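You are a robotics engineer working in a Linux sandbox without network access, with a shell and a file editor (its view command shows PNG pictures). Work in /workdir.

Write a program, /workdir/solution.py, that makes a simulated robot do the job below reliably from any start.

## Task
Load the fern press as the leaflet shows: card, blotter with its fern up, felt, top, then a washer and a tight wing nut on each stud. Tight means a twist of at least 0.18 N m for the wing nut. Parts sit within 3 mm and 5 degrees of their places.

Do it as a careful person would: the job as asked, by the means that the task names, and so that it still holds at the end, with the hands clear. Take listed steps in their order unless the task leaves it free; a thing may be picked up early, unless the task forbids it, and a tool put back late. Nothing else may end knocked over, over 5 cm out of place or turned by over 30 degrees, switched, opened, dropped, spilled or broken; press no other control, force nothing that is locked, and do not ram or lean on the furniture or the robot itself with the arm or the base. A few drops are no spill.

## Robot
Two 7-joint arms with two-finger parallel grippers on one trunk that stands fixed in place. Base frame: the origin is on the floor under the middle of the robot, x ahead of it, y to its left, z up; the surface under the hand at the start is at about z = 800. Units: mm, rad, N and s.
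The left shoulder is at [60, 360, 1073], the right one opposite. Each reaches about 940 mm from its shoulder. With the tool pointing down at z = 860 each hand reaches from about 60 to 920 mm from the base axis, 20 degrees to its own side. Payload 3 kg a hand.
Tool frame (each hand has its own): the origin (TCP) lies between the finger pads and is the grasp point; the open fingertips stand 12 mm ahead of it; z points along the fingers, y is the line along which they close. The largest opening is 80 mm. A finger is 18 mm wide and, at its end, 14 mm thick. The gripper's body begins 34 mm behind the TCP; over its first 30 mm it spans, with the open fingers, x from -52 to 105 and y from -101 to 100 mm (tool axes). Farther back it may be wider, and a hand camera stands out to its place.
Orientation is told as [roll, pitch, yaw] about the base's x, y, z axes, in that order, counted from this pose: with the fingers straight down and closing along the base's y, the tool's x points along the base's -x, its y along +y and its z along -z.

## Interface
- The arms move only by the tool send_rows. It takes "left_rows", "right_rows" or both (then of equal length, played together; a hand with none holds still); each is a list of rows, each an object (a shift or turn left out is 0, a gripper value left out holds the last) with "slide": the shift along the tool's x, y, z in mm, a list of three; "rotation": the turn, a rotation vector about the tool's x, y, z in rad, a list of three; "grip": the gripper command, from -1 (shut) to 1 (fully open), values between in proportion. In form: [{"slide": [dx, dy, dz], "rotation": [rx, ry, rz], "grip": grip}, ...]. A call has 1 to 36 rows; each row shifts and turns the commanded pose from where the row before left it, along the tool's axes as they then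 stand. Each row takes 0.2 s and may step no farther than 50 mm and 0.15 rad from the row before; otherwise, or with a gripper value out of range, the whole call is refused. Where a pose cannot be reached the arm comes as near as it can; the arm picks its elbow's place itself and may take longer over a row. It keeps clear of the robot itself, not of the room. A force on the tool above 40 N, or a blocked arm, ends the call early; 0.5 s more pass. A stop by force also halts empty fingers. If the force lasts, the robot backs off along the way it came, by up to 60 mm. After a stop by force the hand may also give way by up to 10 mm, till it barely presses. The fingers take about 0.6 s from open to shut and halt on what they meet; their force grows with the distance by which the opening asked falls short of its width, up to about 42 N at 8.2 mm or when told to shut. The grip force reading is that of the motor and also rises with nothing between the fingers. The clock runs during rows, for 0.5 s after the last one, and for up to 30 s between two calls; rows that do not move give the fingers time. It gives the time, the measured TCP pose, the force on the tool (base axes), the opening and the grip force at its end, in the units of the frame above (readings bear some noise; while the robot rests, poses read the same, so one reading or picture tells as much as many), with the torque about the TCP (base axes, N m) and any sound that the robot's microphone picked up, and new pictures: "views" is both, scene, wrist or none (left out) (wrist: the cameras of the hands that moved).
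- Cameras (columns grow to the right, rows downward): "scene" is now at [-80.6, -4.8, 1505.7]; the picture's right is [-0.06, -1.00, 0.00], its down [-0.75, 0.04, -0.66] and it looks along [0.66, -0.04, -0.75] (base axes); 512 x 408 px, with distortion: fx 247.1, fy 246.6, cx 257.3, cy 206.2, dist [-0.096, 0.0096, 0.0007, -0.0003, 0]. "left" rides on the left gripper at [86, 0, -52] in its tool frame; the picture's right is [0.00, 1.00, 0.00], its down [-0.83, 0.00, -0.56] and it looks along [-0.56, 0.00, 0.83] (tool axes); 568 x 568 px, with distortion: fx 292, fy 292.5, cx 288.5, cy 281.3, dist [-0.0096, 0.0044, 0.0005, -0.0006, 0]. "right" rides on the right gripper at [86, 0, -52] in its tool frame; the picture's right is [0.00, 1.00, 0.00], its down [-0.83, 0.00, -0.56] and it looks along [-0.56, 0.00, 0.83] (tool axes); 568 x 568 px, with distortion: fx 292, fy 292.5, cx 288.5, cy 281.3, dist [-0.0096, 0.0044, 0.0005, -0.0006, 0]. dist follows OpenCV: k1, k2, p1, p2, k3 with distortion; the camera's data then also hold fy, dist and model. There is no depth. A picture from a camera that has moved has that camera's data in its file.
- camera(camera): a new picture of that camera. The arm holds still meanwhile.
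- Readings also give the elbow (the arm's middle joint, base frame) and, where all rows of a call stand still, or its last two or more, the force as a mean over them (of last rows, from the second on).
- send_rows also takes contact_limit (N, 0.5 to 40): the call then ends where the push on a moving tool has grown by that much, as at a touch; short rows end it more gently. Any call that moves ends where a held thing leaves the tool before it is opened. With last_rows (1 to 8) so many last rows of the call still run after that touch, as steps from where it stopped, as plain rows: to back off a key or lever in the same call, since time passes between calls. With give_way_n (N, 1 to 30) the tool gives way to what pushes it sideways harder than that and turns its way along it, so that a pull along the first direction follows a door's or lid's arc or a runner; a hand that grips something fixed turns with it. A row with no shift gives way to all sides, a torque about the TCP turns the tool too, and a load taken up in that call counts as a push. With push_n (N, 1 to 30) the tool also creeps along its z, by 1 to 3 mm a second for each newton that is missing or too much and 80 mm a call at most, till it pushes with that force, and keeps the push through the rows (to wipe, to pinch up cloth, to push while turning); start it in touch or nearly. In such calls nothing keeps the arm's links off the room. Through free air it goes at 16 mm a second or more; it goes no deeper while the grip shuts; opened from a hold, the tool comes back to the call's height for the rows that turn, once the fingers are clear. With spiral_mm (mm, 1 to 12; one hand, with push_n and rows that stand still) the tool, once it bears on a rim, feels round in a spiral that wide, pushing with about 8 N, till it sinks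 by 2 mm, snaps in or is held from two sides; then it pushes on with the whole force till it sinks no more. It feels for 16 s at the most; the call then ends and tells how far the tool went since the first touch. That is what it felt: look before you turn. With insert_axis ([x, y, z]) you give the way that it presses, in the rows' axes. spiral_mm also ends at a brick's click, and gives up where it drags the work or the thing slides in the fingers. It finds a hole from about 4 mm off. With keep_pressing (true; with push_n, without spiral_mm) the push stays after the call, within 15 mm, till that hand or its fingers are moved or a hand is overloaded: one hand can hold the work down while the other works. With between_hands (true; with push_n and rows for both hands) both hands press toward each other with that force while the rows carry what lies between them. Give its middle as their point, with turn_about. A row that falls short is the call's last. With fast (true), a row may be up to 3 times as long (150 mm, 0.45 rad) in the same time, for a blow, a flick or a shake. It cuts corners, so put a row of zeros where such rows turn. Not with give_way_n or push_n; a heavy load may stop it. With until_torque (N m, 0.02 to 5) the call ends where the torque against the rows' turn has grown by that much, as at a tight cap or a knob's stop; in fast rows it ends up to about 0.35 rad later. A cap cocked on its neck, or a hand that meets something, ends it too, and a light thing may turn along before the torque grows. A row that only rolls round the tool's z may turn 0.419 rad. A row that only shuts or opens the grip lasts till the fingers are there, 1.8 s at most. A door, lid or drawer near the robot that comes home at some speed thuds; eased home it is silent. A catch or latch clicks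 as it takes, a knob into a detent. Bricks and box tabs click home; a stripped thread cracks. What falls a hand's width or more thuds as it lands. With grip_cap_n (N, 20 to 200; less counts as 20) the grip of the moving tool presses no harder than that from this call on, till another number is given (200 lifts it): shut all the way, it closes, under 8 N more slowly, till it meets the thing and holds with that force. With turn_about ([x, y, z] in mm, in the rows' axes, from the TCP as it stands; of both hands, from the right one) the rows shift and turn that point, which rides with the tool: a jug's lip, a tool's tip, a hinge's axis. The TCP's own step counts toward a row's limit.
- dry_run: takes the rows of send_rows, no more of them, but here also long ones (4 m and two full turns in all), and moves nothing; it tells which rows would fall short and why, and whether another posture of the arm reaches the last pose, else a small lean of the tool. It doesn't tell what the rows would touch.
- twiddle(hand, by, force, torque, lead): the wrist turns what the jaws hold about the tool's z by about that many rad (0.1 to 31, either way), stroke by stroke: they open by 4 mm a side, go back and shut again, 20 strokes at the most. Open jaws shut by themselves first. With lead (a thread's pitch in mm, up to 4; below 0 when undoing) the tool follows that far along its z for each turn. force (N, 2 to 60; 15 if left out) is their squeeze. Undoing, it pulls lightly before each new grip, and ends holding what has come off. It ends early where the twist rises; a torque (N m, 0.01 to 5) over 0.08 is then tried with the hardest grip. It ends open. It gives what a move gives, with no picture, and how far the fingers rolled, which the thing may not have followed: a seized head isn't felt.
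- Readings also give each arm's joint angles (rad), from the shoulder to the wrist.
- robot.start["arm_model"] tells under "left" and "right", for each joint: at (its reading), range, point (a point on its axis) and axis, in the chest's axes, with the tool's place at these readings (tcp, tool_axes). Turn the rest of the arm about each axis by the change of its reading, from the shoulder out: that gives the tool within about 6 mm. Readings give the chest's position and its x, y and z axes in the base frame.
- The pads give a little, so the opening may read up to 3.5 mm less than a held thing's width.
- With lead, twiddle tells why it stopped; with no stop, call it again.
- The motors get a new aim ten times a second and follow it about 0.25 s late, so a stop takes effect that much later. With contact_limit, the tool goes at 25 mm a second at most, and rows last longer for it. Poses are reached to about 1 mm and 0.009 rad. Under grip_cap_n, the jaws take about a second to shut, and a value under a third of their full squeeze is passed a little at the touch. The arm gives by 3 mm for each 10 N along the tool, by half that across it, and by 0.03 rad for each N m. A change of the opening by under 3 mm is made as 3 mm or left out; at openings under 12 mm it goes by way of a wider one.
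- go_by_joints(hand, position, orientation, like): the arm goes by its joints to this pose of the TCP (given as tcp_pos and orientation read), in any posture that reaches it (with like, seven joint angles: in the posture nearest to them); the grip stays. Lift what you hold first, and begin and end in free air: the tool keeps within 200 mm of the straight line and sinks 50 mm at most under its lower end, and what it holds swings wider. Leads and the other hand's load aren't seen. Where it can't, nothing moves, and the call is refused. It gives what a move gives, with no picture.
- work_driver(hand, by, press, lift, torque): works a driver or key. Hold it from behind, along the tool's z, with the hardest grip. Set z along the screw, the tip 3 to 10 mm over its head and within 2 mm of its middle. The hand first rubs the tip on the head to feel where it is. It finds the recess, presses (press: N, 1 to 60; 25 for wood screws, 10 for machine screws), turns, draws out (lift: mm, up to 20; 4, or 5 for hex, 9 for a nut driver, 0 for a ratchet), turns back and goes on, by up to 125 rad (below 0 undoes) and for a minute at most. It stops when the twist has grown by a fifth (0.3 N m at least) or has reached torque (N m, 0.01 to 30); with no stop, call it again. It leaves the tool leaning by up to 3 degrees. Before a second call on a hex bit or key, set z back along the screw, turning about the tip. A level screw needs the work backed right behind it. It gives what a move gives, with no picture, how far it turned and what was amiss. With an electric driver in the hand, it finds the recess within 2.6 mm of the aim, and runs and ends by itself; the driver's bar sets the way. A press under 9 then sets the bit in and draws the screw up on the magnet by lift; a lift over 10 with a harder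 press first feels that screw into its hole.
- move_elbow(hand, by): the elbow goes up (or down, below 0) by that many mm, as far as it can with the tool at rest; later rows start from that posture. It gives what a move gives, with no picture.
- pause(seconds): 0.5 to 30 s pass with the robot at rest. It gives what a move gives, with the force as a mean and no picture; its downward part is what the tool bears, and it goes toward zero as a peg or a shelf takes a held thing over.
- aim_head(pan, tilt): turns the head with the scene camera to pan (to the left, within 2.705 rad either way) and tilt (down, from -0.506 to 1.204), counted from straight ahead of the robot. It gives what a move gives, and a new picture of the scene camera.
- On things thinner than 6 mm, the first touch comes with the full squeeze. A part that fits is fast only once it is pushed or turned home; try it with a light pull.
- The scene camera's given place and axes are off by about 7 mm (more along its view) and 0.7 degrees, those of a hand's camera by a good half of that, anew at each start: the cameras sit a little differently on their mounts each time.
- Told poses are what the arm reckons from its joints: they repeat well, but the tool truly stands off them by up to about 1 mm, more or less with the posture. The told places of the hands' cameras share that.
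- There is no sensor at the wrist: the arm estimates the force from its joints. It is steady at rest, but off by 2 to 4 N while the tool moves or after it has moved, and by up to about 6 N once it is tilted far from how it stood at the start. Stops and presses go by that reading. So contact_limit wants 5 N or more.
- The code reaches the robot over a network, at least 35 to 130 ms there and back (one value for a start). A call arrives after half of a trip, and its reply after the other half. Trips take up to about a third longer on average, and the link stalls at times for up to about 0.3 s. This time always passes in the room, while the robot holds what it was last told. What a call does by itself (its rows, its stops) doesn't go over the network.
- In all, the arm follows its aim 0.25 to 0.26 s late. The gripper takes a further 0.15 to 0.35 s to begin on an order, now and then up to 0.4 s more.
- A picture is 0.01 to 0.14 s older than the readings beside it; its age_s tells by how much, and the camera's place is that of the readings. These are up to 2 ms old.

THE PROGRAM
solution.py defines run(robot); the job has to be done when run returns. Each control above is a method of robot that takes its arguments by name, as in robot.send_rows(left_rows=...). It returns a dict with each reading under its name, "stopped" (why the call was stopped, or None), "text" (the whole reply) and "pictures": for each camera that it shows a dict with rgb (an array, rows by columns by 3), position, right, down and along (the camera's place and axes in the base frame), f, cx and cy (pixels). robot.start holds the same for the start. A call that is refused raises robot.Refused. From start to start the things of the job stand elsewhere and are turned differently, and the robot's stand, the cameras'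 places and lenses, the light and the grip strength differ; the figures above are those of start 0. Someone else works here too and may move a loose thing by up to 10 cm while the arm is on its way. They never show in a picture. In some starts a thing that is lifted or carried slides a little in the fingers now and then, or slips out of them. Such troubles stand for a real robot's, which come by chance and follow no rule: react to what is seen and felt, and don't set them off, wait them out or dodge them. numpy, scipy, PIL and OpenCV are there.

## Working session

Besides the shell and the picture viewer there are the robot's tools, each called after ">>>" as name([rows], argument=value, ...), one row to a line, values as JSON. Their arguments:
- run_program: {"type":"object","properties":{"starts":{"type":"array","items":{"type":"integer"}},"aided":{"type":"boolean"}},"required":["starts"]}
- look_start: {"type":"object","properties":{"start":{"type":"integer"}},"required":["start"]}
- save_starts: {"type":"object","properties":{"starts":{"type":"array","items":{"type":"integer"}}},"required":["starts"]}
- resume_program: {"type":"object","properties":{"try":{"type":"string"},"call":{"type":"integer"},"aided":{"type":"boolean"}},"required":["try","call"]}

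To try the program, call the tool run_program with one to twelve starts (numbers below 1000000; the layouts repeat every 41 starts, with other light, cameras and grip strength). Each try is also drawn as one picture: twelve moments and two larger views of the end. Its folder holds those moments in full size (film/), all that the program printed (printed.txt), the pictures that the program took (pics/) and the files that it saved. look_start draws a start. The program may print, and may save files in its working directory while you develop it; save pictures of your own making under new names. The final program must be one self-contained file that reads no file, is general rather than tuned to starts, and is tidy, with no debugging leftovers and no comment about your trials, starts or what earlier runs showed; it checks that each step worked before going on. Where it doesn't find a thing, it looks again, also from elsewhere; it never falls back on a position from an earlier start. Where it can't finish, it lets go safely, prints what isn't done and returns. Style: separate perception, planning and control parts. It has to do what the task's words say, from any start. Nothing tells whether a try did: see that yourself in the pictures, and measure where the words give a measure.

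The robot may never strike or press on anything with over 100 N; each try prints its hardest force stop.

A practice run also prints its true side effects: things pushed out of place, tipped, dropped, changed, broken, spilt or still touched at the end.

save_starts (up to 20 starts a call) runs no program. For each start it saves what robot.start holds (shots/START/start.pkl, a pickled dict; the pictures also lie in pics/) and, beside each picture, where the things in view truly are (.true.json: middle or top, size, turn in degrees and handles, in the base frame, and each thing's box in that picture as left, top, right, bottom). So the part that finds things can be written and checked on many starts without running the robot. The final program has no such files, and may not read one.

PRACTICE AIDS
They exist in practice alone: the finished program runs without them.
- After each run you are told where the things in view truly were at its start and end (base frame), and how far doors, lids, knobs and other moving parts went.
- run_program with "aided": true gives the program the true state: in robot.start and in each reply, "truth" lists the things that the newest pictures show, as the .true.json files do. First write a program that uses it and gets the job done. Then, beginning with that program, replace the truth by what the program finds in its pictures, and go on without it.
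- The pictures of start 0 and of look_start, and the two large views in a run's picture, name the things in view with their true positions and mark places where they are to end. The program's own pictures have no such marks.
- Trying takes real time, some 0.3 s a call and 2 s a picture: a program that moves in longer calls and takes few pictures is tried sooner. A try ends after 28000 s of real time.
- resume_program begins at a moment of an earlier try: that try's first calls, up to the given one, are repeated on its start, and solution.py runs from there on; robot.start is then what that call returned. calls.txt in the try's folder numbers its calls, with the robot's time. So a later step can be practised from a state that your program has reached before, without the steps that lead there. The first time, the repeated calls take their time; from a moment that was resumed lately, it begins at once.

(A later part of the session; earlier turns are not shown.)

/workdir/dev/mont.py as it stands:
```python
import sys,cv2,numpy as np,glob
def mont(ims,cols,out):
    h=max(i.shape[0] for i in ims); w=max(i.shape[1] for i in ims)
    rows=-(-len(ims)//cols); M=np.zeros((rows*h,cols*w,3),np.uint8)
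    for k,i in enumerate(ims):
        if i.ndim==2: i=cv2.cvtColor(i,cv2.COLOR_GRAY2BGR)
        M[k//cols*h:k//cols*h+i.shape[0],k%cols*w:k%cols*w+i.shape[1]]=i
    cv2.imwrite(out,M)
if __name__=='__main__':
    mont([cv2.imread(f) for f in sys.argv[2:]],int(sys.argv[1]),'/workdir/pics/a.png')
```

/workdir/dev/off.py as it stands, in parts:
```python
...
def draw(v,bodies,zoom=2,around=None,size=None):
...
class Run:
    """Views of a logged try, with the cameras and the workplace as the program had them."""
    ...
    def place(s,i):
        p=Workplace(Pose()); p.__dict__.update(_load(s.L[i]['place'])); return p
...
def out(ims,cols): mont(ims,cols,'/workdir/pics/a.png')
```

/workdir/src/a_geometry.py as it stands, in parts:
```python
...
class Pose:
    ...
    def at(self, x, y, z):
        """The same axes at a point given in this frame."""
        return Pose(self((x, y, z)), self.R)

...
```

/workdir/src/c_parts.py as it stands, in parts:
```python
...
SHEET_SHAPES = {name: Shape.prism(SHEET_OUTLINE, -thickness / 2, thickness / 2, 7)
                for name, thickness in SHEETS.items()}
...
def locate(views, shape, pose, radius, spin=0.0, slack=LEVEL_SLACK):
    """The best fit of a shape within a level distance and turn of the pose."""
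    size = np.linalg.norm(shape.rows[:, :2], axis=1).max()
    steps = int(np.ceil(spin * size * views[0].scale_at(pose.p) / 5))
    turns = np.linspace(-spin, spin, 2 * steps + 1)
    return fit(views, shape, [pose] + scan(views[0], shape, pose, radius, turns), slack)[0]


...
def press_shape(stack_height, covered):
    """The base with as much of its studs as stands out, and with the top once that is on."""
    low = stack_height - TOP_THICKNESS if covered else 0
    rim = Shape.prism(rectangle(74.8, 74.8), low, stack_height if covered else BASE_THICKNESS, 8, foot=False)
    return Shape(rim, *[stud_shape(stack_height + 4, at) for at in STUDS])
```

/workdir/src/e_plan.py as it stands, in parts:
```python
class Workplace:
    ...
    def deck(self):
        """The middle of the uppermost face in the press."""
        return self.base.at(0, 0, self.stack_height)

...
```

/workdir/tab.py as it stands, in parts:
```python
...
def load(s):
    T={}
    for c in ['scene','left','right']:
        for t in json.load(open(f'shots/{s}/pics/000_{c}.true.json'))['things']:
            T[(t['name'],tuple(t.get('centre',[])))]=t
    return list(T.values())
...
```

>>> run_program(starts=[0,3,12,16,19,23,30,32,37,39])

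```text
start 0: the program ran to its end; ended at 193 s after 116 calls; force stops 0; side effects: none; picture: runs/023_start0/film.png
truly, at the start (base frame, mm): brown backing card middle [645.0, -215.0, 879.0], turned -90.0 degrees; fern blotter middle [535.0, -215.0, 879.0], turned -90.0 degrees; blue felt pad middle [590.0, -215.0, 879.0], turned -90.0 degrees; press top middle [580.0, 215.0, 839.0], turned -90.0 degrees; washer middle [430.0, 75.0, 818.0], turned -90.0 degrees; washer middle [430.0, 25.0, 818.0], turned -90.0 degrees; washer middle [430.0, -25.0, 818.0], turned -90.0 degrees; washer middle [430.0, -75.0, 818.0], turned -90.0 degrees; wing nut middle [371.0, 114.0, 807.0], turned 5.0 degrees; wing nut middle [498.0, -213.0, 816.0], turned -114.0 degrees; fern press leaflet middle [840.0, 204.0, 933.0], turned -89.0 degrees; press base middle [575.0, 0.0, 838.0], turned -90.0 degrees; fern press board middle [530.0, 0.0, 814.0], turned -90.0 degrees
truly, at the end (base frame, mm): fern blotter middle [573.0, 0.0, 832.0], turned -90.0 degrees; blue felt pad middle [590.0, -215.0, 879.0], turned -90.0 degrees; press top middle [580.0, 215.0, 839.0], turned -90.0 degrees; washer middle [430.0, 75.0, 818.0], turned -90.0 degrees; washer middle [430.0, 25.0, 818.0], turned -90.0 degrees; washer middle [430.0, -25.0, 818.0], turned -90.0 degrees; washer middle [430.0, -75.0, 818.0], turned -90.0 degrees; wing nut middle [371.0, 114.0, 807.0], turned 5.0 degrees; wing nut middle [430.0, 170.0, 818.0], turned -100.0 degrees; wing nut middle [498.0, -213.0, 816.0], turned -114.0 degrees; fern press board middle [530.0, 0.0, 814.0], turned -90.0 degrees; press base middle [575.0, 0.0, 838.0], turned -90.0 degrees; top plan chest drawer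 middle [691.0, -320.0, 532.0], slid to 0.0 (shut 0.0, open 613.0); blunt pencil middle [764.0, -540.0, 803.0], turned 95.0 degrees; rinsing jar middle [670.0, -620.0, 850.0], turned 90.0 degrees
truly, parts that move: top plan chest drawer slides from 0 (shut) to 613 (open) mm: 0 at the start, 0 to 0 on the way, 0 at the end

start 3: the program ran to its end; ended at 454 s after 301 calls; force stops 1, the hardest at 40 N; side effects: none; picture: runs/023_start3/film.png
truly, at the start (base frame, mm): brown backing card middle [545.0, -215.0, 879.0], turned -90.0 degrees; fern blotter middle [435.0, -215.0, 879.0], turned -90.0 degrees; blue felt pad middle [490.0, -215.0, 879.0], turned -90.0 degrees; press top middle [480.0, 215.0, 839.0], turned -90.0 degrees; washer middle [330.0, 75.0, 818.0], turned -90.0 degrees; washer middle [330.0, 25.0, 818.0], turned -90.0 degrees; washer middle [330.0, -25.0, 818.0], turned -90.0 degrees; washer middle [330.0, -75.0, 818.0], turned -90.0 degrees; wing nut middle [330.0, 260.0, 818.0], turned -120.0 degrees; wing nut middle [273.0, 137.0, 810.0], turned -19.0 degrees; wing nut middle [294.0, -163.0, 816.0], turned -56.0 degrees; wing nut middle [369.0, -216.0, 816.0], turned 166.0 degrees; fern press leaflet middle [711.0, 202.0, 933.0], turned -89.0 degrees; paint dish middle [850.0, -200.0, 811.0], turned 90.0 degrees; dish of linseed oil middle [840.0, -80.0, 811.0], turned 90.0 degrees; paint dish middle [860.0, -295.0, 811.0], turned 90.0 degrees
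truly, at the end (base frame, mm): brown backing card middle [476.0, 0.0, 828.0], turned 90.0 degrees; press top middle [475.0, 0.0, 856.0], turned -90.0 degrees; washer middle [330.0, 75.0, 818.0], turned -90.0 degrees; washer middle [415.0, -59.0, 853.0], turned 0.0 degrees; wing nut middle [330.0, 260.0, 818.0], turned -120.0 degrees; wing nut middle [273.0, 137.0, 810.0], turned -19.0 degrees; wing nut middle [294.0, -163.0, 816.0], turned -56.0 degrees; wing nut middle [369.0, -216.0, 816.0], turned 166.0 degrees; fern press board middle [430.0, 0.0, 814.0], turned -90.0 degrees; press base middle [475.0, 0.0, 838.0], turned -90.0 degrees; top plan chest drawer middle [592.0, -320.0, 532.0], slid to 0.0 (shut 0.0, open 613.0); staple gun lever middle [575.0, 828.0, 937.0], turned to -0.0 degrees (shut 0.0, open 22.0)
truly, parts that move: staple gun lever turns from 0 (shut) to 22 (open) degrees: -0 at the start, -0 to -0 on the way, -0 at the end; top plan chest drawer slides from 0 (shut) to 613 (open) mm: 0 at the start, 0 to 0 on the way, 0 at the end

start 12: the program ran to its end; ended at 156 s after 89 calls; force stops 0; side effects: none; picture: runs/023_start12/film.png
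truly, at the start (base frame, mm): brown backing card middle [695.0, -215.0, 879.0], turned -90.0 degrees; fern blotter middle [585.0, -215.0, 879.0], turned -90.0 degrees; blue felt pad middle [640.0, -215.0, 879.0], turned -90.0 degrees; press top middle [630.0, 215.0, 839.0], turned -90.0 degrees; washer middle [480.0, 75.0, 818.0], turned -90.0 degrees; washer middle [480.0, 25.0, 818.0], turned -90.0 degrees; washer middle [480.0, -25.0, 818.0], turned -90.0 degrees; washer middle [480.0, -75.0, 818.0], turned -90.0 degrees; wing nut middle [435.0, 95.0, 816.0], turned 112.0 degrees; wing nut middle [422.0, 30.0, 810.0], turned -129.0 degrees; wing nut middle [435.0, -237.0, 816.0], turned 67.0 degrees; fern press board middle [580.0, 0.0, 814.0], turned -90.0 degrees; press base middle [625.0, 0.0, 838.0], turned -90.0 degrees; fern press leaflet middle [847.0, 203.0, 933.0], turned -89.0 degrees
truly, at the end (base frame, mm): brown backing card middle [623.0, 0.0, 828.0], turned 90.0 degrees; fern blotter middle [585.0, -215.0, 879.0], turned -90.0 degrees; blue felt pad middle [640.0, -215.0, 879.0], turned -90.0 degrees; press top middle [630.0, 215.0, 839.0], turned -90.0 degrees; washer middle [480.0, 75.0, 818.0], turned -90.0 degrees; washer middle [480.0, 25.0, 818.0], turned -90.0 degrees; washer middle [480.0, -25.0, 818.0], turned -90.0 degrees; wing nut middle [435.0, 95.0, 816.0], turned 112.0 degrees; wing nut middle [422.0, 30.0, 810.0], turned -129.0 degrees; wing nut middle [435.0, -237.0, 816.0], turned 67.0 degrees; fern press board middle [580.0, 0.0, 814.0], turned -90.0 degrees; press base middle [625.0, 0.0, 838.0], turned -90.0 degrees

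start 16: the program ran to its end; ended at 266 s after 155 calls; force stops 0; side effects: none; picture: runs/023_start16/film.png
truly, at the start (base frame, mm): brown backing card middle [645.0, -165.0, 879.0], turned -90.0 degrees; fern blotter middle [535.0, -165.0, 879.0], turned -90.0 degrees; blue felt pad middle [590.0, -165.0, 879.0], turned -90.0 degrees; press top middle [580.0, 265.0, 839.0], turned -90.0 degrees; washer middle [430.0, 125.0, 818.0], turned -90.0 degrees; washer middle [430.0, 75.0, 818.0], turned -90.0 degrees; washer middle [430.0, 25.0, 818.0], turned -90.0 degrees; wing nut middle [386.0, 41.0, 816.0], turned -87.0 degrees; wing nut middle [583.0, 154.0, 816.0], turned -140.0 degrees; wing nut middle [372.0, -272.0, 807.0], turned 48.0 degrees; wing nut middle [492.0, -110.0, 816.0], turned 107.0 degrees; press base middle [575.0, 50.0, 838.0], turned -90.0 degrees; fern press board middle [530.0, 50.0, 814.0], turned -90.0 degrees; fern press leaflet middle [841.0, 245.0, 933.0], turned -92.0 degrees; blunt pencil middle [764.0, -490.0, 803.0], turned 95.0 degrees; rinsing jar middle [670.0, -570.0, 850.0], turned 90.0 degrees
truly, at the end (base frame, mm): brown backing card middle [575.0, 50.0, 828.0], turned 90.0 degrees; fern blotter middle [573.0, 50.0, 832.0], turned -90.0 degrees; blue felt pad middle [569.0, 51.0, 856.0], turned 89.0 degrees; press top middle [580.0, 265.0, 839.0], turned -90.0 degrees; washer middle [430.0, 125.0, 818.0], turned -90.0 degrees; washer middle [430.0, 75.0, 818.0], turned -90.0 degrees; wing nut middle [386.0, 41.0, 816.0], turned -87.0 degrees; wing nut middle [583.0, 154.0, 816.0], turned -140.0 degrees; wing nut middle [372.0, -272.0, 807.0], turned 48.0 degrees; wing nut middle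 [492.0, -110.0, 816.0], turned 107.0 degrees; fern press board middle [530.0, 50.0, 814.0], turned -90.0 degrees; press base middle [575.0, 50.0, 838.0], turned -90.0 degrees; rinsing jar middle [670.0, -570.0, 850.0], turned 90.0 degrees
truly, parts that move: top plan chest drawer slides from 0 (shut) to 613 (open) mm: 0 at the start, 0 to 0 on the way, 0 at the end

start 19: the program ran to its end; ended at 475 s after 308 calls; force stops 0; side effects: none; picture: runs/023_start19/film.png
truly, at the start (base frame, mm): brown backing card middle [695.0, -265.0, 879.0], turned -90.0 degrees; fern blotter middle [585.0, -265.0, 879.0], turned -90.0 degrees; blue felt pad middle [640.0, -265.0, 879.0], turned -90.0 degrees; press top middle [630.0, 165.0, 839.0], turned -90.0 degrees; washer middle [480.0, 25.0, 818.0], turned -90.0 degrees; washer middle [480.0, -25.0, 818.0], turned -90.0 degrees; washer middle [480.0, -75.0, 818.0], turned -90.0 degrees; washer middle [480.0, -125.0, 818.0], turned -90.0 degrees; wing nut middle [480.0, 210.0, 818.0], turned -120.0 degrees; wing nut middle [480.0, 120.0, 818.0], turned -100.0 degrees; wing nut middle [663.0, -180.0, 816.0], turned -95.0 degrees; wing nut middle [524.0, -248.0, 816.0], turned 174.0 degrees; press base middle [625.0, -50.0, 838.0], turned -90.0 degrees; fern press board middle [580.0, -50.0, 814.0], turned -90.0 degrees; fern press leaflet middle [917.0, 144.0, 933.0], turned -87.0 degrees
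truly, at the end (base frame, mm): brown backing card middle [625.0, -49.0, 828.0], turned 90.0 degrees; fern blotter middle [626.0, -50.0, 832.0], turned -90.0 degrees; blue felt pad middle [626.0, -50.0, 837.0], turned 90.0 degrees; press top middle [626.0, -51.0, 856.0], turned -90.0 degrees; washer middle [564.0, 10.0, 853.0], turned 180.0 degrees; washer middle [684.0, -109.0, 853.0], turned 0.0 degrees; washer middle [565.0, -110.0, 853.0], turned 1.0 degrees; wing nut middle [480.0, 210.0, 818.0], turned -120.0 degrees; wing nut middle [480.0, 120.0, 818.0], turned -100.0 degrees; wing nut middle [663.0, -178.0, 816.0], turned -95.0 degrees; wing nut middle [522.0, -248.0, 816.0], turned 174.0 degrees; press base middle [625.0, -50.0, 838.0], turned -90.0 degrees; fern press board middle [580.0, -50.0, 814.0], turned -90.0 degrees; dish of linseed oil middle [990.0, -130.0, 811.0], turned 90.0 degrees; fern press leaflet middle [917.0, 144.0, 933.0], turned -87.0 degrees; top plan chest drawer middle [742.0, -370.0, 532.0], slid to 0.0 (shut 0.0, open 613.0)
truly, parts that move: top plan chest drawer slides from 0 (shut) to 613 (open) mm: 0 at the start, 0 to 0 on the way, 0 at the end

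start 23: the program ran to its end; ended at 450 s after 301 calls; force stops 0; side effects: none; picture: runs/023_start23/film.png
truly, at the start (base frame, mm): brown backing card middle [695.0, -315.0, 879.0], turned -90.0 degrees; fern blotter middle [585.0, -315.0, 879.0], turned -90.0 degrees; blue felt pad middle [640.0, -315.0, 879.0], turned -90.0 degrees; press top middle [630.0, 115.0, 839.0], turned -90.0 degrees; washer middle [480.0, -25.0, 818.0], turned -90.0 degrees; washer middle [480.0, -75.0, 818.0], turned -90.0 degrees; washer middle [480.0, -125.0, 818.0], turned -90.0 degrees; washer middle [480.0, -175.0, 818.0], turned -90.0 degrees; wing nut middle [480.0, 160.0, 818.0], turned -120.0 degrees; wing nut middle [512.0, 16.0, 816.0], turned -161.0 degrees; wing nut middle [481.0, -310.0, 816.0], turned 175.0 degrees; wing nut middle [424.0, -411.0, 808.0], turned 18.0 degrees; fern press board middle [580.0, -100.0, 814.0], turned -90.0 degrees; press base middle [625.0, -100.0, 838.0], turned -90.0 degrees; fern press leaflet middle [863.0, 105.0, 933.0], turned -90.0 degrees
truly, at the end (base frame, mm): brown backing card middle [625.0, -100.0, 828.0], turned 90.0 degrees; press top middle [625.0, -101.0, 856.0], turned -90.0 degrees; washer middle [564.0, -40.0, 853.0], turned -180.0 degrees; wing nut middle [480.0, 160.0, 818.0], turned -120.0 degrees; wing nut middle [514.0, 17.0, 816.0], turned -161.0 degrees; wing nut middle [479.0, -310.0, 816.0], turned 175.0 degrees; wing nut middle [424.0, -411.0, 808.0], turned 18.0 degrees; fern press board middle [580.0, -100.0, 814.0], turned -90.0 degrees; press base middle [625.0, -100.0, 838.0], turned -90.0 degrees; unstapled canvas middle [520.0, 700.0, 810.0], turned 90.0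 degrees

start 30: the program ran to its end; ended at 259 s after 151 calls; force stops 0; side effects: none; picture: runs/023_start30/film.png
truly, at the start (base frame, mm): brown backing card middle [595.0, -315.0, 879.0], turned -90.0 degrees; fern blotter middle [485.0, -315.0, 879.0], turned -90.0 degrees; blue felt pad middle [540.0, -315.0, 879.0], turned -90.0 degrees; press top middle [530.0, 115.0, 839.0], turned -90.0 degrees; washer middle [380.0, -25.0, 818.0], turned -90.0 degrees; washer middle [380.0, -75.0, 818.0], turned -90.0 degrees; washer middle [380.0, -125.0, 818.0], turned -90.0 degrees; washer middle [380.0, -175.0, 818.0], turned -90.0 degrees; wing nut middle [380.0, 160.0, 818.0], turned -120.0 degrees; wing nut middle [421.0, 25.0, 816.0], turned -64.0 degrees; wing nut middle [333.0, -281.0, 813.0], turned 164.0 degrees; wing nut middle [391.0, -329.0, 816.0], turned 35.0 degrees; press base middle [525.0, -100.0, 838.0], turned -90.0 degrees; fern press board middle [480.0, -100.0, 814.0], turned -90.0 degrees; fern press leaflet middle [803.0, 102.0, 933.0], turned -88.0 degrees
truly, at the end (base frame, mm): brown backing card middle [525.0, -100.0, 828.0], turned 90.0 degrees; fern blotter middle [525.0, -100.0, 832.0], turned -90.0 degrees; blue felt pad middle [521.0, -99.0, 855.0], turned 89.0 degrees; press top middle [530.0, 115.0, 839.0], turned -90.0 degrees; washer middle [380.0, -25.0, 818.0], turned -90.0 degrees; washer middle [380.0, -75.0, 818.0], turned -90.0 degrees; washer middle [380.0, -125.0, 818.0], turned -90.0 degrees; washer middle [380.0, -175.0, 818.0], turned -90.0 degrees; wing nut middle [380.0, 160.0, 818.0], turned -120.0 degrees; wing nut middle [421.0, 25.0, 816.0], turned -64.0 degrees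; wing nut middle [333.0, -281.0, 813.0], turned 164.0 degrees; wing nut middle [391.0, -329.0, 816.0], turned 35.0 degrees; fern press board middle [480.0, -100.0, 814.0], turned -90.0 degrees; press base middle [525.0, -100.0, 838.0], turned -90.0 degrees; staple gun lever middle [625.0, 727.0, 937.0], turned to -0.0 degrees (shut 0.0, open 22.0); unstapled canvas middle [420.0, 700.0, 810.0], turned 90.0 degrees
truly, parts that move: staple gun lever turns from 0 (shut) to 22 (open) degrees: -0 at the start, -0 to -0 on the way, -0 at the end

start 32: the program ran to its end; ended at 162 s after 95 calls; force stops 0; side effects: none; picture: runs/023_start32/film.png
truly, at the start (base frame, mm): brown backing card middle [545.0, -265.0, 879.0], turned -90.0 degrees; fern blotter middle [435.0, -265.0, 879.0], turned -90.0 degrees; blue felt pad middle [490.0, -265.0, 879.0], turned -90.0 degrees; press top middle [480.0, 165.0, 839.0], turned -90.0 degrees; wing nut middle [330.0, 210.0, 818.0], turned -120.0 degrees; wing nut middle [279.0, -52.0, 816.0], turned -79.0 degrees; wing nut middle [304.0, -248.0, 816.0], turned -151.0 degrees; wing nut middle [279.0, -378.0, 807.0], turned 81.0 degrees; fern press leaflet middle [729.0, 154.0, 933.0], turned -93.0 degrees; press base middle [475.0, -50.0, 838.0], turned -90.0 degrees; paint dish middle [860.0, -345.0, 811.0], turned 90.0 degrees; paint dish middle [850.0, -250.0, 811.0], turned 90.0 degrees; fern press board middle [430.0, -50.0, 814.0], turned -90.0 degrees; paint dish middle [850.0, -440.0, 811.0], turned 90.0 degrees; blunt pencil middle [664.0, -590.0, 803.0], turned 95.0 degrees; sharpener button middle [848.0, -590.0, 919.0], slid to -0.0 (shut 0.0, open 4.0)
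truly, at the end (base frame, mm): brown backing card middle [473.0, -50.0, 828.0], turned 90.0 degrees; blue felt pad middle [490.0, -265.0, 879.0], turned -90.0 degrees; press top middle [480.0, 165.0, 839.0], turned -90.0 degrees; washer middle [330.0, 25.0, 818.0], turned -90.0 degrees; washer middle [330.0, -125.0, 818.0], turned -90.0 degrees; wing nut middle [330.0, 210.0, 818.0], turned -120.0 degrees; wing nut middle [279.0, -52.0, 816.0], turned -79.0 degrees; wing nut middle [304.0, -248.0, 816.0], turned -151.0 degrees; wing nut middle [279.0, -378.0, 807.0], turned 81.0 degrees; fern press board middle [430.0, -50.0, 814.0], turned -90.0 degrees; press base middle [475.0, -50.0, 838.0], turned -90.0 degrees; staple gun lever middle [575.0, 778.0, 937.0], turned to -0.0 degrees (shut 0.0, open 22.0); unstapled canvas middle [370.0, 750.0, 810.0], turned 90.0 degrees
truly, parts that move: sharpener button slides from 0 (shut) to 4 (open) mm: -0 at the start, -0 to -0 on the way, -0 at the end; staple gun lever turns from 0 (shut) to 22 (open) degrees: -0 at the start, -0 to -0 on the way, -0 at the end

start 37: the program ran to its end; ended at 106 s after 62 calls; force stops 0; side effects: none; picture: runs/023_start37/film.png
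truly, at the start (base frame, mm): brown backing card middle [545.0, -365.0, 879.0], turned -90.0 degrees; fern blotter middle [435.0, -365.0, 879.0], turned -90.0 degrees; blue felt pad middle [490.0, -365.0, 879.0], turned -90.0 degrees; press top middle [480.0, 65.0, 839.0], turned -90.0 degrees; washer middle [330.0, -125.0, 818.0], turned -90.0 degrees; washer middle [330.0, -175.0, 818.0], turned -90.0 degrees; washer middle [330.0, -225.0, 818.0], turned -90.0 degrees; wing nut middle [318.0, -27.0, 816.0], turned 116.0 degrees; wing nut middle [272.0, -202.0, 807.0], turned 100.0 degrees; wing nut middle [301.0, -298.0, 816.0], turned -60.0 degrees; wing nut middle [400.0, -336.0, 816.0], turned -122.0 degrees; fern press leaflet middle [730.0, 40.0, 933.0], turned -90.0 degrees; press base middle [475.0, -150.0, 838.0], turned -90.0 degrees; fern press board middle [430.0, -150.0, 814.0], turned -90.0 degrees
truly, at the end (base frame, mm): brown backing card middle [364.0, -447.0, 818.0], turned 99.0 degrees; fern blotter middle [440.0, -365.0, 879.0], turned -90.0 degrees; blue felt pad middle [490.0, -365.0, 879.0], turned -90.0 degrees; press top middle [480.0, 65.0, 839.0], turned -90.0 degrees; washer middle [330.0, -75.0, 818.0], turned -90.0 degrees; washer middle [330.0, -125.0, 818.0], turned -90.0 degrees; washer middle [330.0, -175.0, 818.0], turned -90.0 degrees; washer middle [330.0, -225.0, 818.0], turned -90.0 degrees; wing nut middle [318.0, -27.0, 816.0], turned 116.0 degrees; wing nut middle [272.0, -202.0, 807.0], turned 100.0 degrees; wing nut middle [301.0, -298.0, 816.0], turned -60.0 degrees; wing nut middle [400.0, -336.0, 816.0], turned -122.0 degrees; fern press board middle [430.0, -150.0, 814.0], turned -90.0 degrees; press base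 middle [475.0, -150.0, 838.0], turned -90.0 degrees; staple gun lever middle [575.0, 678.0, 937.0], turned to -0.0 degrees (shut 0.0, open 22.0); unstapled canvas middle [370.0, 650.0, 810.0], turned 90.0 degrees
truly, parts that move: staple gun lever turns from 0 (shut) to 22 (open) degrees: -0 at the start, -0 to -0 on the way, -0 at the end

start 39: the program ran to its end; ended at 420 s after 276 calls; force stops 0; side effects: none; picture: runs/023_start39/film.png
truly, at the start (base frame, mm): brown backing card middle [745.0, -315.0, 879.0], turned -90.0 degrees; fern blotter middle [635.0, -315.0, 879.0], turned -90.0 degrees; blue felt pad middle [690.0, -315.0, 879.0], turned -90.0 degrees; press top middle [680.0, 115.0, 839.0], turned -90.0 degrees; washer middle [530.0, -25.0, 818.0], turned -90.0 degrees; washer middle [530.0, -75.0, 818.0], turned -90.0 degrees; washer middle [530.0, -125.0, 818.0], turned -90.0 degrees; washer middle [530.0, -175.0, 818.0], turned -90.0 degrees; wing nut middle [672.0, 1.0, 816.0], turned -172.0 degrees; wing nut middle [624.0, -3.0, 816.0], turned -172.0 degrees; wing nut middle [493.0, -265.0, 816.0], turned 159.0 degrees; wing nut middle [572.0, -264.0, 816.0], turned -158.0 degrees; fern press board middle [630.0, -100.0, 814.0], turned -90.0 degrees; press base middle [675.0, -100.0, 838.0], turned -90.0 degrees; fern press leaflet middle [940.0, 92.0, 933.0], turned -89.0 degrees
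truly, at the end (base frame, mm): brown backing card middle [675.0, -100.0, 828.0], turned 90.0 degrees; fern blotter middle [677.0, -100.0, 832.0], turned -90.0 degrees; blue felt pad middle [675.0, -100.0, 837.0], turned 90.0 degrees; press top middle [675.0, -99.0, 856.0], turned -90.0 degrees; washer middle [735.0, -39.0, 853.0], turned 180.0 degrees; washer middle [616.0, -40.0, 853.0], turned -180.0 degrees; washer middle [735.0, -160.0, 853.0], turned 0.0 degrees; washer middle [615.0, -160.0, 853.0], turned 0.0 degrees; wing nut middle [670.0, 0.0, 816.0], turned -172.0 degrees; wing nut middle [622.0, -4.0, 816.0], turned -172.0 degrees; wing nut middle [491.0, -264.0, 816.0], turned 160.0 degrees; wing nut middle [570.0, -265.0, 816.0], turned -157.0 degrees; fern press board middle [630.0, -100.0, 814.0], turned -90.0 degrees; press base middle [675.0, -100.0, 838.0], turned -90.0 degrees; unstapled canvas middle [570.0, 700.0, 810.0], turned 90.0 degrees
```

```bash
cd /workdir
for s in 0 12 32 37 16 30; do echo "== $s"; grep -v "press base\|^    \|^  File\|Traceback\| left \[\| right \[" runs/023_start$s/out.txt | tail -12 | cut -c1-170; done
```

```text
== 0
83s #49   [17] laid card 0.75 [572.5  -0.3 827.9] yaw 0.2 tilt 0.0
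83s #49 laid card [-2.   0.1  0. ]
90s #55   [18] laid card 0.81 [574.6  -0.6 827.6] yaw -0.2 tilt 0.0
90s #55 laid card [ 0.  -0.6  0. ]
93s #57   [19] blotter 0.95 [ 535.  -215.4  879.4] yaw 60.9 tilt 90.0
99s #59   [20] blotter 0.95 [ 534.7 -215.4  880. ] yaw 61.2 tilt 89.9
110s #66   [22] held blotter 0.89 [584.4   2.7 924.5] yaw -0.1 tilt 33.6
112s #68   [23] held blotter 0.88 [582.9   0.9 877.1] yaw 0.1 tilt 33.0
127s #76   [24] laid blotter 0.52 [573.    0.9 831.6] yaw -0.4 tilt 0.0
127s #76 load_sheet: the laid blotter is not where it was looked for
KeyError: 'blotter'
193s #116 END real 334 cpu 11 pictures 44
== 12
50s #30   [12] card 0.84 [ 695.2 -215.7  879.7] yaw 143.4 tilt 90.2
53s #32   [13] card 0.88 [ 695.2 -215.7  879.4] yaw 112.1 tilt 90.1
68s #39   [15] held card 0.88 [633.2   0.1 921.5] yaw 0.1 tilt 33.2
71s #41   [16] held card 0.85 [631.8   0.3 874.2] yaw 0.3 tilt 33.1
87s #49   [17] laid card 0.49 [622.7  -0.3 827.9] yaw 0.0 tilt 0.0
87s #49 load_sheet: the laid card is not where it was looked for
KeyError: 'card'
156s #89 END real 251 cpu 9 pictures 37
== 32
50s #30   [12] card 0.78 [ 545.6 -265.3  879.1] yaw 169.4 tilt 90.2
52s #32   [13] card 0.87 [ 545.6 -265.3  879.1] yaw 169.9 tilt 90.2
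67s #39   [15] held card 0.81 [482.7 -47.5 919.5] yaw 0.0 tilt 33.6
69s #41   [16] held card 0.77 [481.9 -46.5 873.7] yaw 0.1 tilt 33.0
84s #49   [17] laid card 0.51 [474.1 -49.7 827.5] yaw 0.1 tilt 0.0
84s #49 load_sheet: the laid card is not where it was looked for
KeyError: 'card'
162s #95 END real 260 cpu 10 pictures 40
== 37
49s #30   [12] card 0.86 [ 545.7 -365.2  878.7] yaw 163.4 tilt 90.4
52s #32   [13] card 0.90 [ 545.6 -365.2  878.7] yaw 152.5 tilt 90.3
67s #39   [15] held card 0.80 [ 484.3 -148.6  921.4] yaw -0.6 tilt 32.7
69s #40    !! lay_sheet<load_sheet ['right hand out of reach, approached as far as the arm can: row 3 (row 3: joint 6 at its end (1 is at the shoulder); short by 6.0 mm a
69s #40 load_sheet: the pose is out of reach
KeyError: 'card'
104s #60    !! _after<run ['heard: thud']
106s #62    !! _after<run ['right hand out of reach, approached as far as the arm can: row 4 (row 4: joint 2, 4 at its end (1 is at the shoulder); short by 29.0 mm and 0.
<run_path>.Setback: the pose is out of reach
106s #62 END real 222 cpu 8 pictures 25
== 16
129s #76   [24] laid blotter 0.62 [573.3  46.4 831.5] yaw 0.3 tilt 0.0
129s #76 laid blotter [-2.6 -2.9  0. ]
140s #82   [25] laid blotter 0.64 [574.4  49.1 831.7] yaw 0.3 tilt 0.0
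140s #82 laid blotter [-1.2 -0.3  0. ]
144s #84   [26] felt 0.91 [ 590.5 -165.4  879.7] yaw 152.7 tilt 90.3
146s #86   [27] felt 0.91 [ 590.1 -165.3  879.8] yaw 116.5 tilt 90.0
161s #93   [29] held felt 0.76 [582.5  49.7 929.1] yaw 0.0 tilt 32.5
162s #95   [30] held felt 0.76 [582.1  49.8 882.5] yaw 1.6 tilt 32.6
177s #103   [31] laid felt 0.44 [572.5  49.4 836.8] yaw 0.1 tilt 0.0
177s #103 load_sheet: the laid felt is not where it was looked for
KeyError: 'felt'
266s #155 END real 447 cpu 14 pictures 57
== 30
138s #78   [24] laid blotter 0.66 [ 522.5 -100.9  831.9] yaw -0.3 tilt 0.0
138s #78 laid blotter [-2.4  0.3  0. ]
144s #84   [25] laid blotter 0.69 [ 524.9 -100.2  831.9] yaw -0.2 tilt 0.0
144s #84 laid blotter [-0.1  1.   0. ]
148s #86   [26] felt 0.88 [ 539.9 -316.5  879.9] yaw 128.8 tilt 90.2
150s #88   [27] felt 0.93 [ 539.7 -316.4  880.1] yaw 125.6 tilt 90.2
166s #95   [29] held felt 0.74 [ 532.7 -100.5  929.4] yaw -0.2 tilt 33.2
168s #97   [30] held felt 0.76 [ 531.5 -102.   881.8] yaw 0.3 tilt 33.4
183s #105   [31] laid felt 0.49 [ 523.1 -101.5  836.6] yaw -0.2 tilt 0.0
183s #105 load_sheet: the laid felt is not where it was looked for
KeyError: 'felt'
259s #151 END real 438 cpu 13 pictures 54
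```

```bash
cd /workdir
grep "^   \(above\|down\|low\)" runs/009_start37/out.txt | sed 's/miss.* q / q /' | head -3
cat > /tmp/a.py <<'E'
import sys; sys.path.insert(0,'/workdir/dev')
from off import *
r=Run('023_start37'); print(r.L[15]['read']['right_joint angles']); print(pickle.load(open('shots/37/start.pkl','rb'))['arm_model']['right']['range'])
for s in (32,3,30,23,39): print(s,Run(f'023_start{s}').L[16]['read']['right_joint angles'])
ims=[]
for s,i,name in ((0,24,'blotter'),(12,17,'card'),(32,17,'card'),(16,24,'blotter')):
    r=Run(f'023_start{s}'); v=r[i]; p=r.place(i)
    b=locate([v],press_shape(p.stack_height,False),p.base,8,.05,(6,6,.5,0,0,.08))
    l=locate([v],SHEET_SHAPES[name],p.deck.at(0,0,2),5)
    ims.append(draw(v,[b,l],2.2,p.deck((-12,0,0)),(720,560)))
out(ims,2)
E
python3 /tmp/a.py;  for s in 3 19 23 39; do echo "== $s"; grep "!!\|load_\w*:\|above seat\|on stud\|held \[\|pinch" runs/023_start$s/out.txt | cut -d' ' -f3- | cut -c1-110 | sed -E 's/(\.[0-9]{2})[0-9]+/\1/g' | tr '\n' '|'; echo; done
```

```text
   above right [ 426.6 -149.9  960.8]  q [ 0.28 -0.29  0.31  2.8  -2.07  0.49  0.98]
   down right [ 426.6 -150.   902.6]  q [ 0.3  -0.09  0.33  2.78 -2.22  0.65  1.17]
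   low right [ 418.5 -150.   853.3]  q [ 0.21  0.09  0.23  2.65 -1.88  0.24  0.7 ]
[-0.817, -0.934, 1.576, 2.974, -0.197, -0.494, -0.267]
[[-2.86234, 2.86234], [-1.72788, 1.72788], [-2.86234, 2.86234], [0.10472, 3.03687], [-2.86234, 2.86234], [-0.57596, 3.12414], [-3.64774, 2.07694]]
32 [-0.826, -1.091, 1.751, 2.735, -0.335, -0.321, 0.099]
3 [-0.145, 0.353, 1.073, 2.478, -1.951, 1.023, 0.895]
30 [-1.045, -1.258, 1.698, 2.695, -0.578, -0.564, 0.291]
23 [0.204, 0.298, 0.297, 2.283, -2.238, 0.592, 0.965]
39 [0.482, 0.391, -0.038, 2.105, -2.241, 0.459, 0.99]
== 3
top above seat [0.6 0.  0.3]|pinch 18.7 [ 0.2  0.4 11.7] [-1.7 -0.7  3.9]|held [ 0.2 -0.  11.7] [-1.6 -0.1 12.3] 0.94 0.88|on stud False [ -0.2   0.2 -11.6]|pinch 18.7 [-0.2 -0.2 11.9] [-0.5 -0.6  3.1]|held [-0.2  0.  11.9] [-1.5 -0.  12.3] 1.12 0.93|on stud False [ -0.5   0.1 -11.3]|   !! grip<load_washer ['stops so far: 1, the hardest at 40 N', 'stopped in row 1 (left hand): the force on th|pinch 18.7 [-0.  -0.5 11.4] [-0.9  1.4  1. ]|   !! load_washer<run ['stops so far: 1, the hardest at 40 N']|   !! pinpoint_stud<load_washer ['stops so far: 1, the hardest at 40 N']|   !! pinpoint_stud<load_washer ['stops so far: 1, the hardest at 40 N']|   !! pinpoint_stud<load_washer ['stops so far: 1, the hardest at 40 N']|held [-0.1  0.  11.4] [-0.2  0.1 11.8] 5.91 0.16|   !! settle<load_washer ['stops so far: 1, the hardest at 40 N']|   !! settle<load_washer ['stops so far: 1, the hardest at 40 N']|   !! settle<load_washer ['stops so far: 1, the hardest at 40 N']|   !! settle<load_washer ['stops so far: 1, the hardest at 40 N']|   !! settle<load_washer ['stops so far: 1, the hardest at 40 N']|   !! probe<load_washer ['stops so far: 1, the hardest at 40 N']|on stud False [ -0.3  -0.2 -11.5]|   !! grip<load_washer ['stops so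 far: 1, the hardest at 40 N']|   !! load_washer<run ['stops so far: 1, the hardest at 40 N']|   !! load_washer<run ['stops so far: 1, the hardest at 40 N']|   !! load_washer<run ['stops so far: 1, the hardest at 40 N']|   !! load_washer<run ['stops so far: 1, the hardest at 40 N']|   !! load_washer<run ['stops so far: 1, the hardest at 40 N']|   !! settle<load_washer ['stops so far: 1, the hardest at 40 N']|   !! settle<load_washer ['stops so far: 1, the hardest at 40 N']|   !! settle<load_washer ['stops so far: 1, the hardest at 40 N']|   !! probe<load_washer ['stops so far: 1, the hardest at 40 N']|   !! load_washer<run ['stops so far: 1, the hardest at 40 N']|   !! grip<load_washer ['stops so far: 1, the hardest at 40 N']|pinch 18.7 [ 0.4 -1.1 11.7] [-0.8  0.8  3.2]|   !! load_washer<run ['stops so far: 1, the hardest at 40 N']|   !! pinpoint_stud<load_washer ['stops so far: 1, the hardest at 40 N']|   !! pinpoint_stud<load_washer ['stops so far: 1, the hardest at 40 N']|   !! pinpoint_stud<load_washer ['stops so far: 1, the hardest at 40 N']|held [ 0.4  0.  11.7] [-0.4  0.4 12.4] 1.07 0.87|   !! settle<load_washer ['stops so far: 1, the hardest at 40 N']|   !! settle<load_washer ['stops so far: 1, the hardest at 40 N']|   !! settle<load_washer ['stops so far: 1, the hardest at 40 N']|   !! settle<load_washer ['stops so far: 1, the hardest at 40 N']|   !! settle<load_washer ['stops so far: 1, the hardest at 40 N']|   !! probe<load_washer ['stops so far: 1, the hardest at 40 N']|on stud False [  0.    0.5 -10.9]|   !! grip<load_washer ['stops so far: 1, the hardest at 40 N']|   !! load_washer<run ['stops so far: 1, the hardest at 40 N']|   !! _after<run ['stops so far: 1, the hardest at 40 N']|   !! _after<run ['stops so far: 1, the hardest at 40 N']|   !! _after<run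 ['stops so far: 1, the hardest at 40 N']|   !! _after<run ['stops so far: 1, the hardest at 40 N']|   !! _after<run ['stops so far: 1, the hardest at 40 N']|   !! _after<run ['stops so far: 1, the hardest at 40 N']|   !! _after<run ['stops so far: 1, the hardest at 40 N']|   !! _after<run ['stops so far: 1, the hardest at 40 N']|   !! _after<run ['stops so far: 1, the hardest at 40 N']|   !! _after<run ['stops so far: 1, the hardest at 40 N']|   !! _after<run ['stops so far: 1, the hardest at 40 N']|   !! park<take ['stops so far: 1, the hardest at 40 N']|   !! _after<run ['stops so far: 1, the hardest at 40 N']|   !! _after<run ['stops so far: 1, the hardest at 40 N']|   !! _after<run ['stops so far: 1, the hardest at 40 N']|   !! _after<run ['stops so far: 1, the hardest at 40 N']|   !! _after<run ['stops so far: 1, the hardest at 40 N']|   !! _after<run ['stops so far: 1, the hardest at 40 N']|   !! _after<run ['stops so far: 1, the hardest at 40 N']|   !! _after<run ['stops so far: 1, the hardest at 40 N']|   !! _after<run ['stops so far: 1, the hardest at 40 N']|   !! _after<run ['stops so far: 1, the hardest at 40 N']|   !! _after<run ['stops so far: 1, the hardest at 40 N']|
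== 19
top above seat [ 0.7 -0.5  0.2]|pinch 18.7 [ 0.1  0.8 11.4] [0.7 0.7 3.2]|held [ 0.1 -0.  11.4] [-1.2  0.  11.7] 0.29 0.93|on stud False [  0.5  -0.3 -11.5]|pinch 18.7 [ 0.6  0.1 11.4] [-0.7  0.2  3.3]|held [ 0.6 -0.  11.4] [-0.6  0.3 11.9] 0.88 0.90|on stud False [ -0.3   0.4 -11.7]|pinch 18.9 [-0.2 -0.1 12.1] [0.1 0.6 2.6]|held [-0.2  0.  12.1] [-1.   0.6 12.1] 0.92 0.90|on stud True [ 0.5  0.1 -1. ]|pinch 18.7 [ 0.4 -0.2 12.5] [-1.7  1.4  1.5]|held [ 0.4  0.  12.5] [-0.5  0.6 12.4] 0.71 0.90|on stud False [ -0.6  -0.  -11.5]|
== 23
top above seat [ 0.3 -0.7 -0.9]|pinch 18.9 [-0.2 -0.1 11.8] [-1.1 -0.5  3.2]|held [-0.2  0.  11.8] [-1.8  0.  11.7] 2.89 0.61|on stud False [  0.6  -0.3 -11.6]|pinch 18.7 [-0.3  0.1 11.4] [-1.5 -2.3  4.4]|held [-0.3 -0.  11.4] [-1.5 -0.2 11.7] 1.23 0.91|on stud False [ -0.3  -0.3 -11.4]|pinch 18.9 [ 0.1 -1.1 11.3] [2.2 0.5 4.8]|held [ 0.1  0.  11.3] [-0.9 -1.  11.9] 0.46 0.91|on stud False [  0.3  -0.3 -11.3]|pinch 18.9 [-0.1 -0.1 11.2] [1.  1.4 4. ]|held [-0.1  0.  11.2] [-1.7 -0.7 12.5] 0.78 0.93|on stud False [  0.1  -0.1 -10.7]|
== 39
top above seat [-0.5  0.   0.5]|pinch 18.6 [ 0.2 -0.8 11.7] [1.4 0.9 3.9]|held [ 0.2  0.  11.7] [-1.1  0.1 12.6] 0.98 0.91|on stud False [  0.2  -0.3 -11.5]|pinch 18.9 [ 0.1  0.5 11.8] [-0.6  0.4  4. ]|held [ 0.1 -0.  11.8] [-1.  -0.  12.6] 1.33 0.93|on stud False [  0.1  -0.1 -11.5]|pinch 18.6 [ 0.  -0.  12.1] [-1.2 -1.2  5.1]|held [-0.   0.  12.1] [ 0.3  1.1 11.9] 0.79 0.88|on stud False [  0.2  -0.5 -11.5]|pinch 18.9 [ 0.3 -0.2 11.9] [-1.8 -0.9  4.3]|held [ 0.3  0.  11.9] [ 1.1  0.6 11.5] 0.94 0.96|on stud False [  0.3  -0.3 -11.3]|
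```

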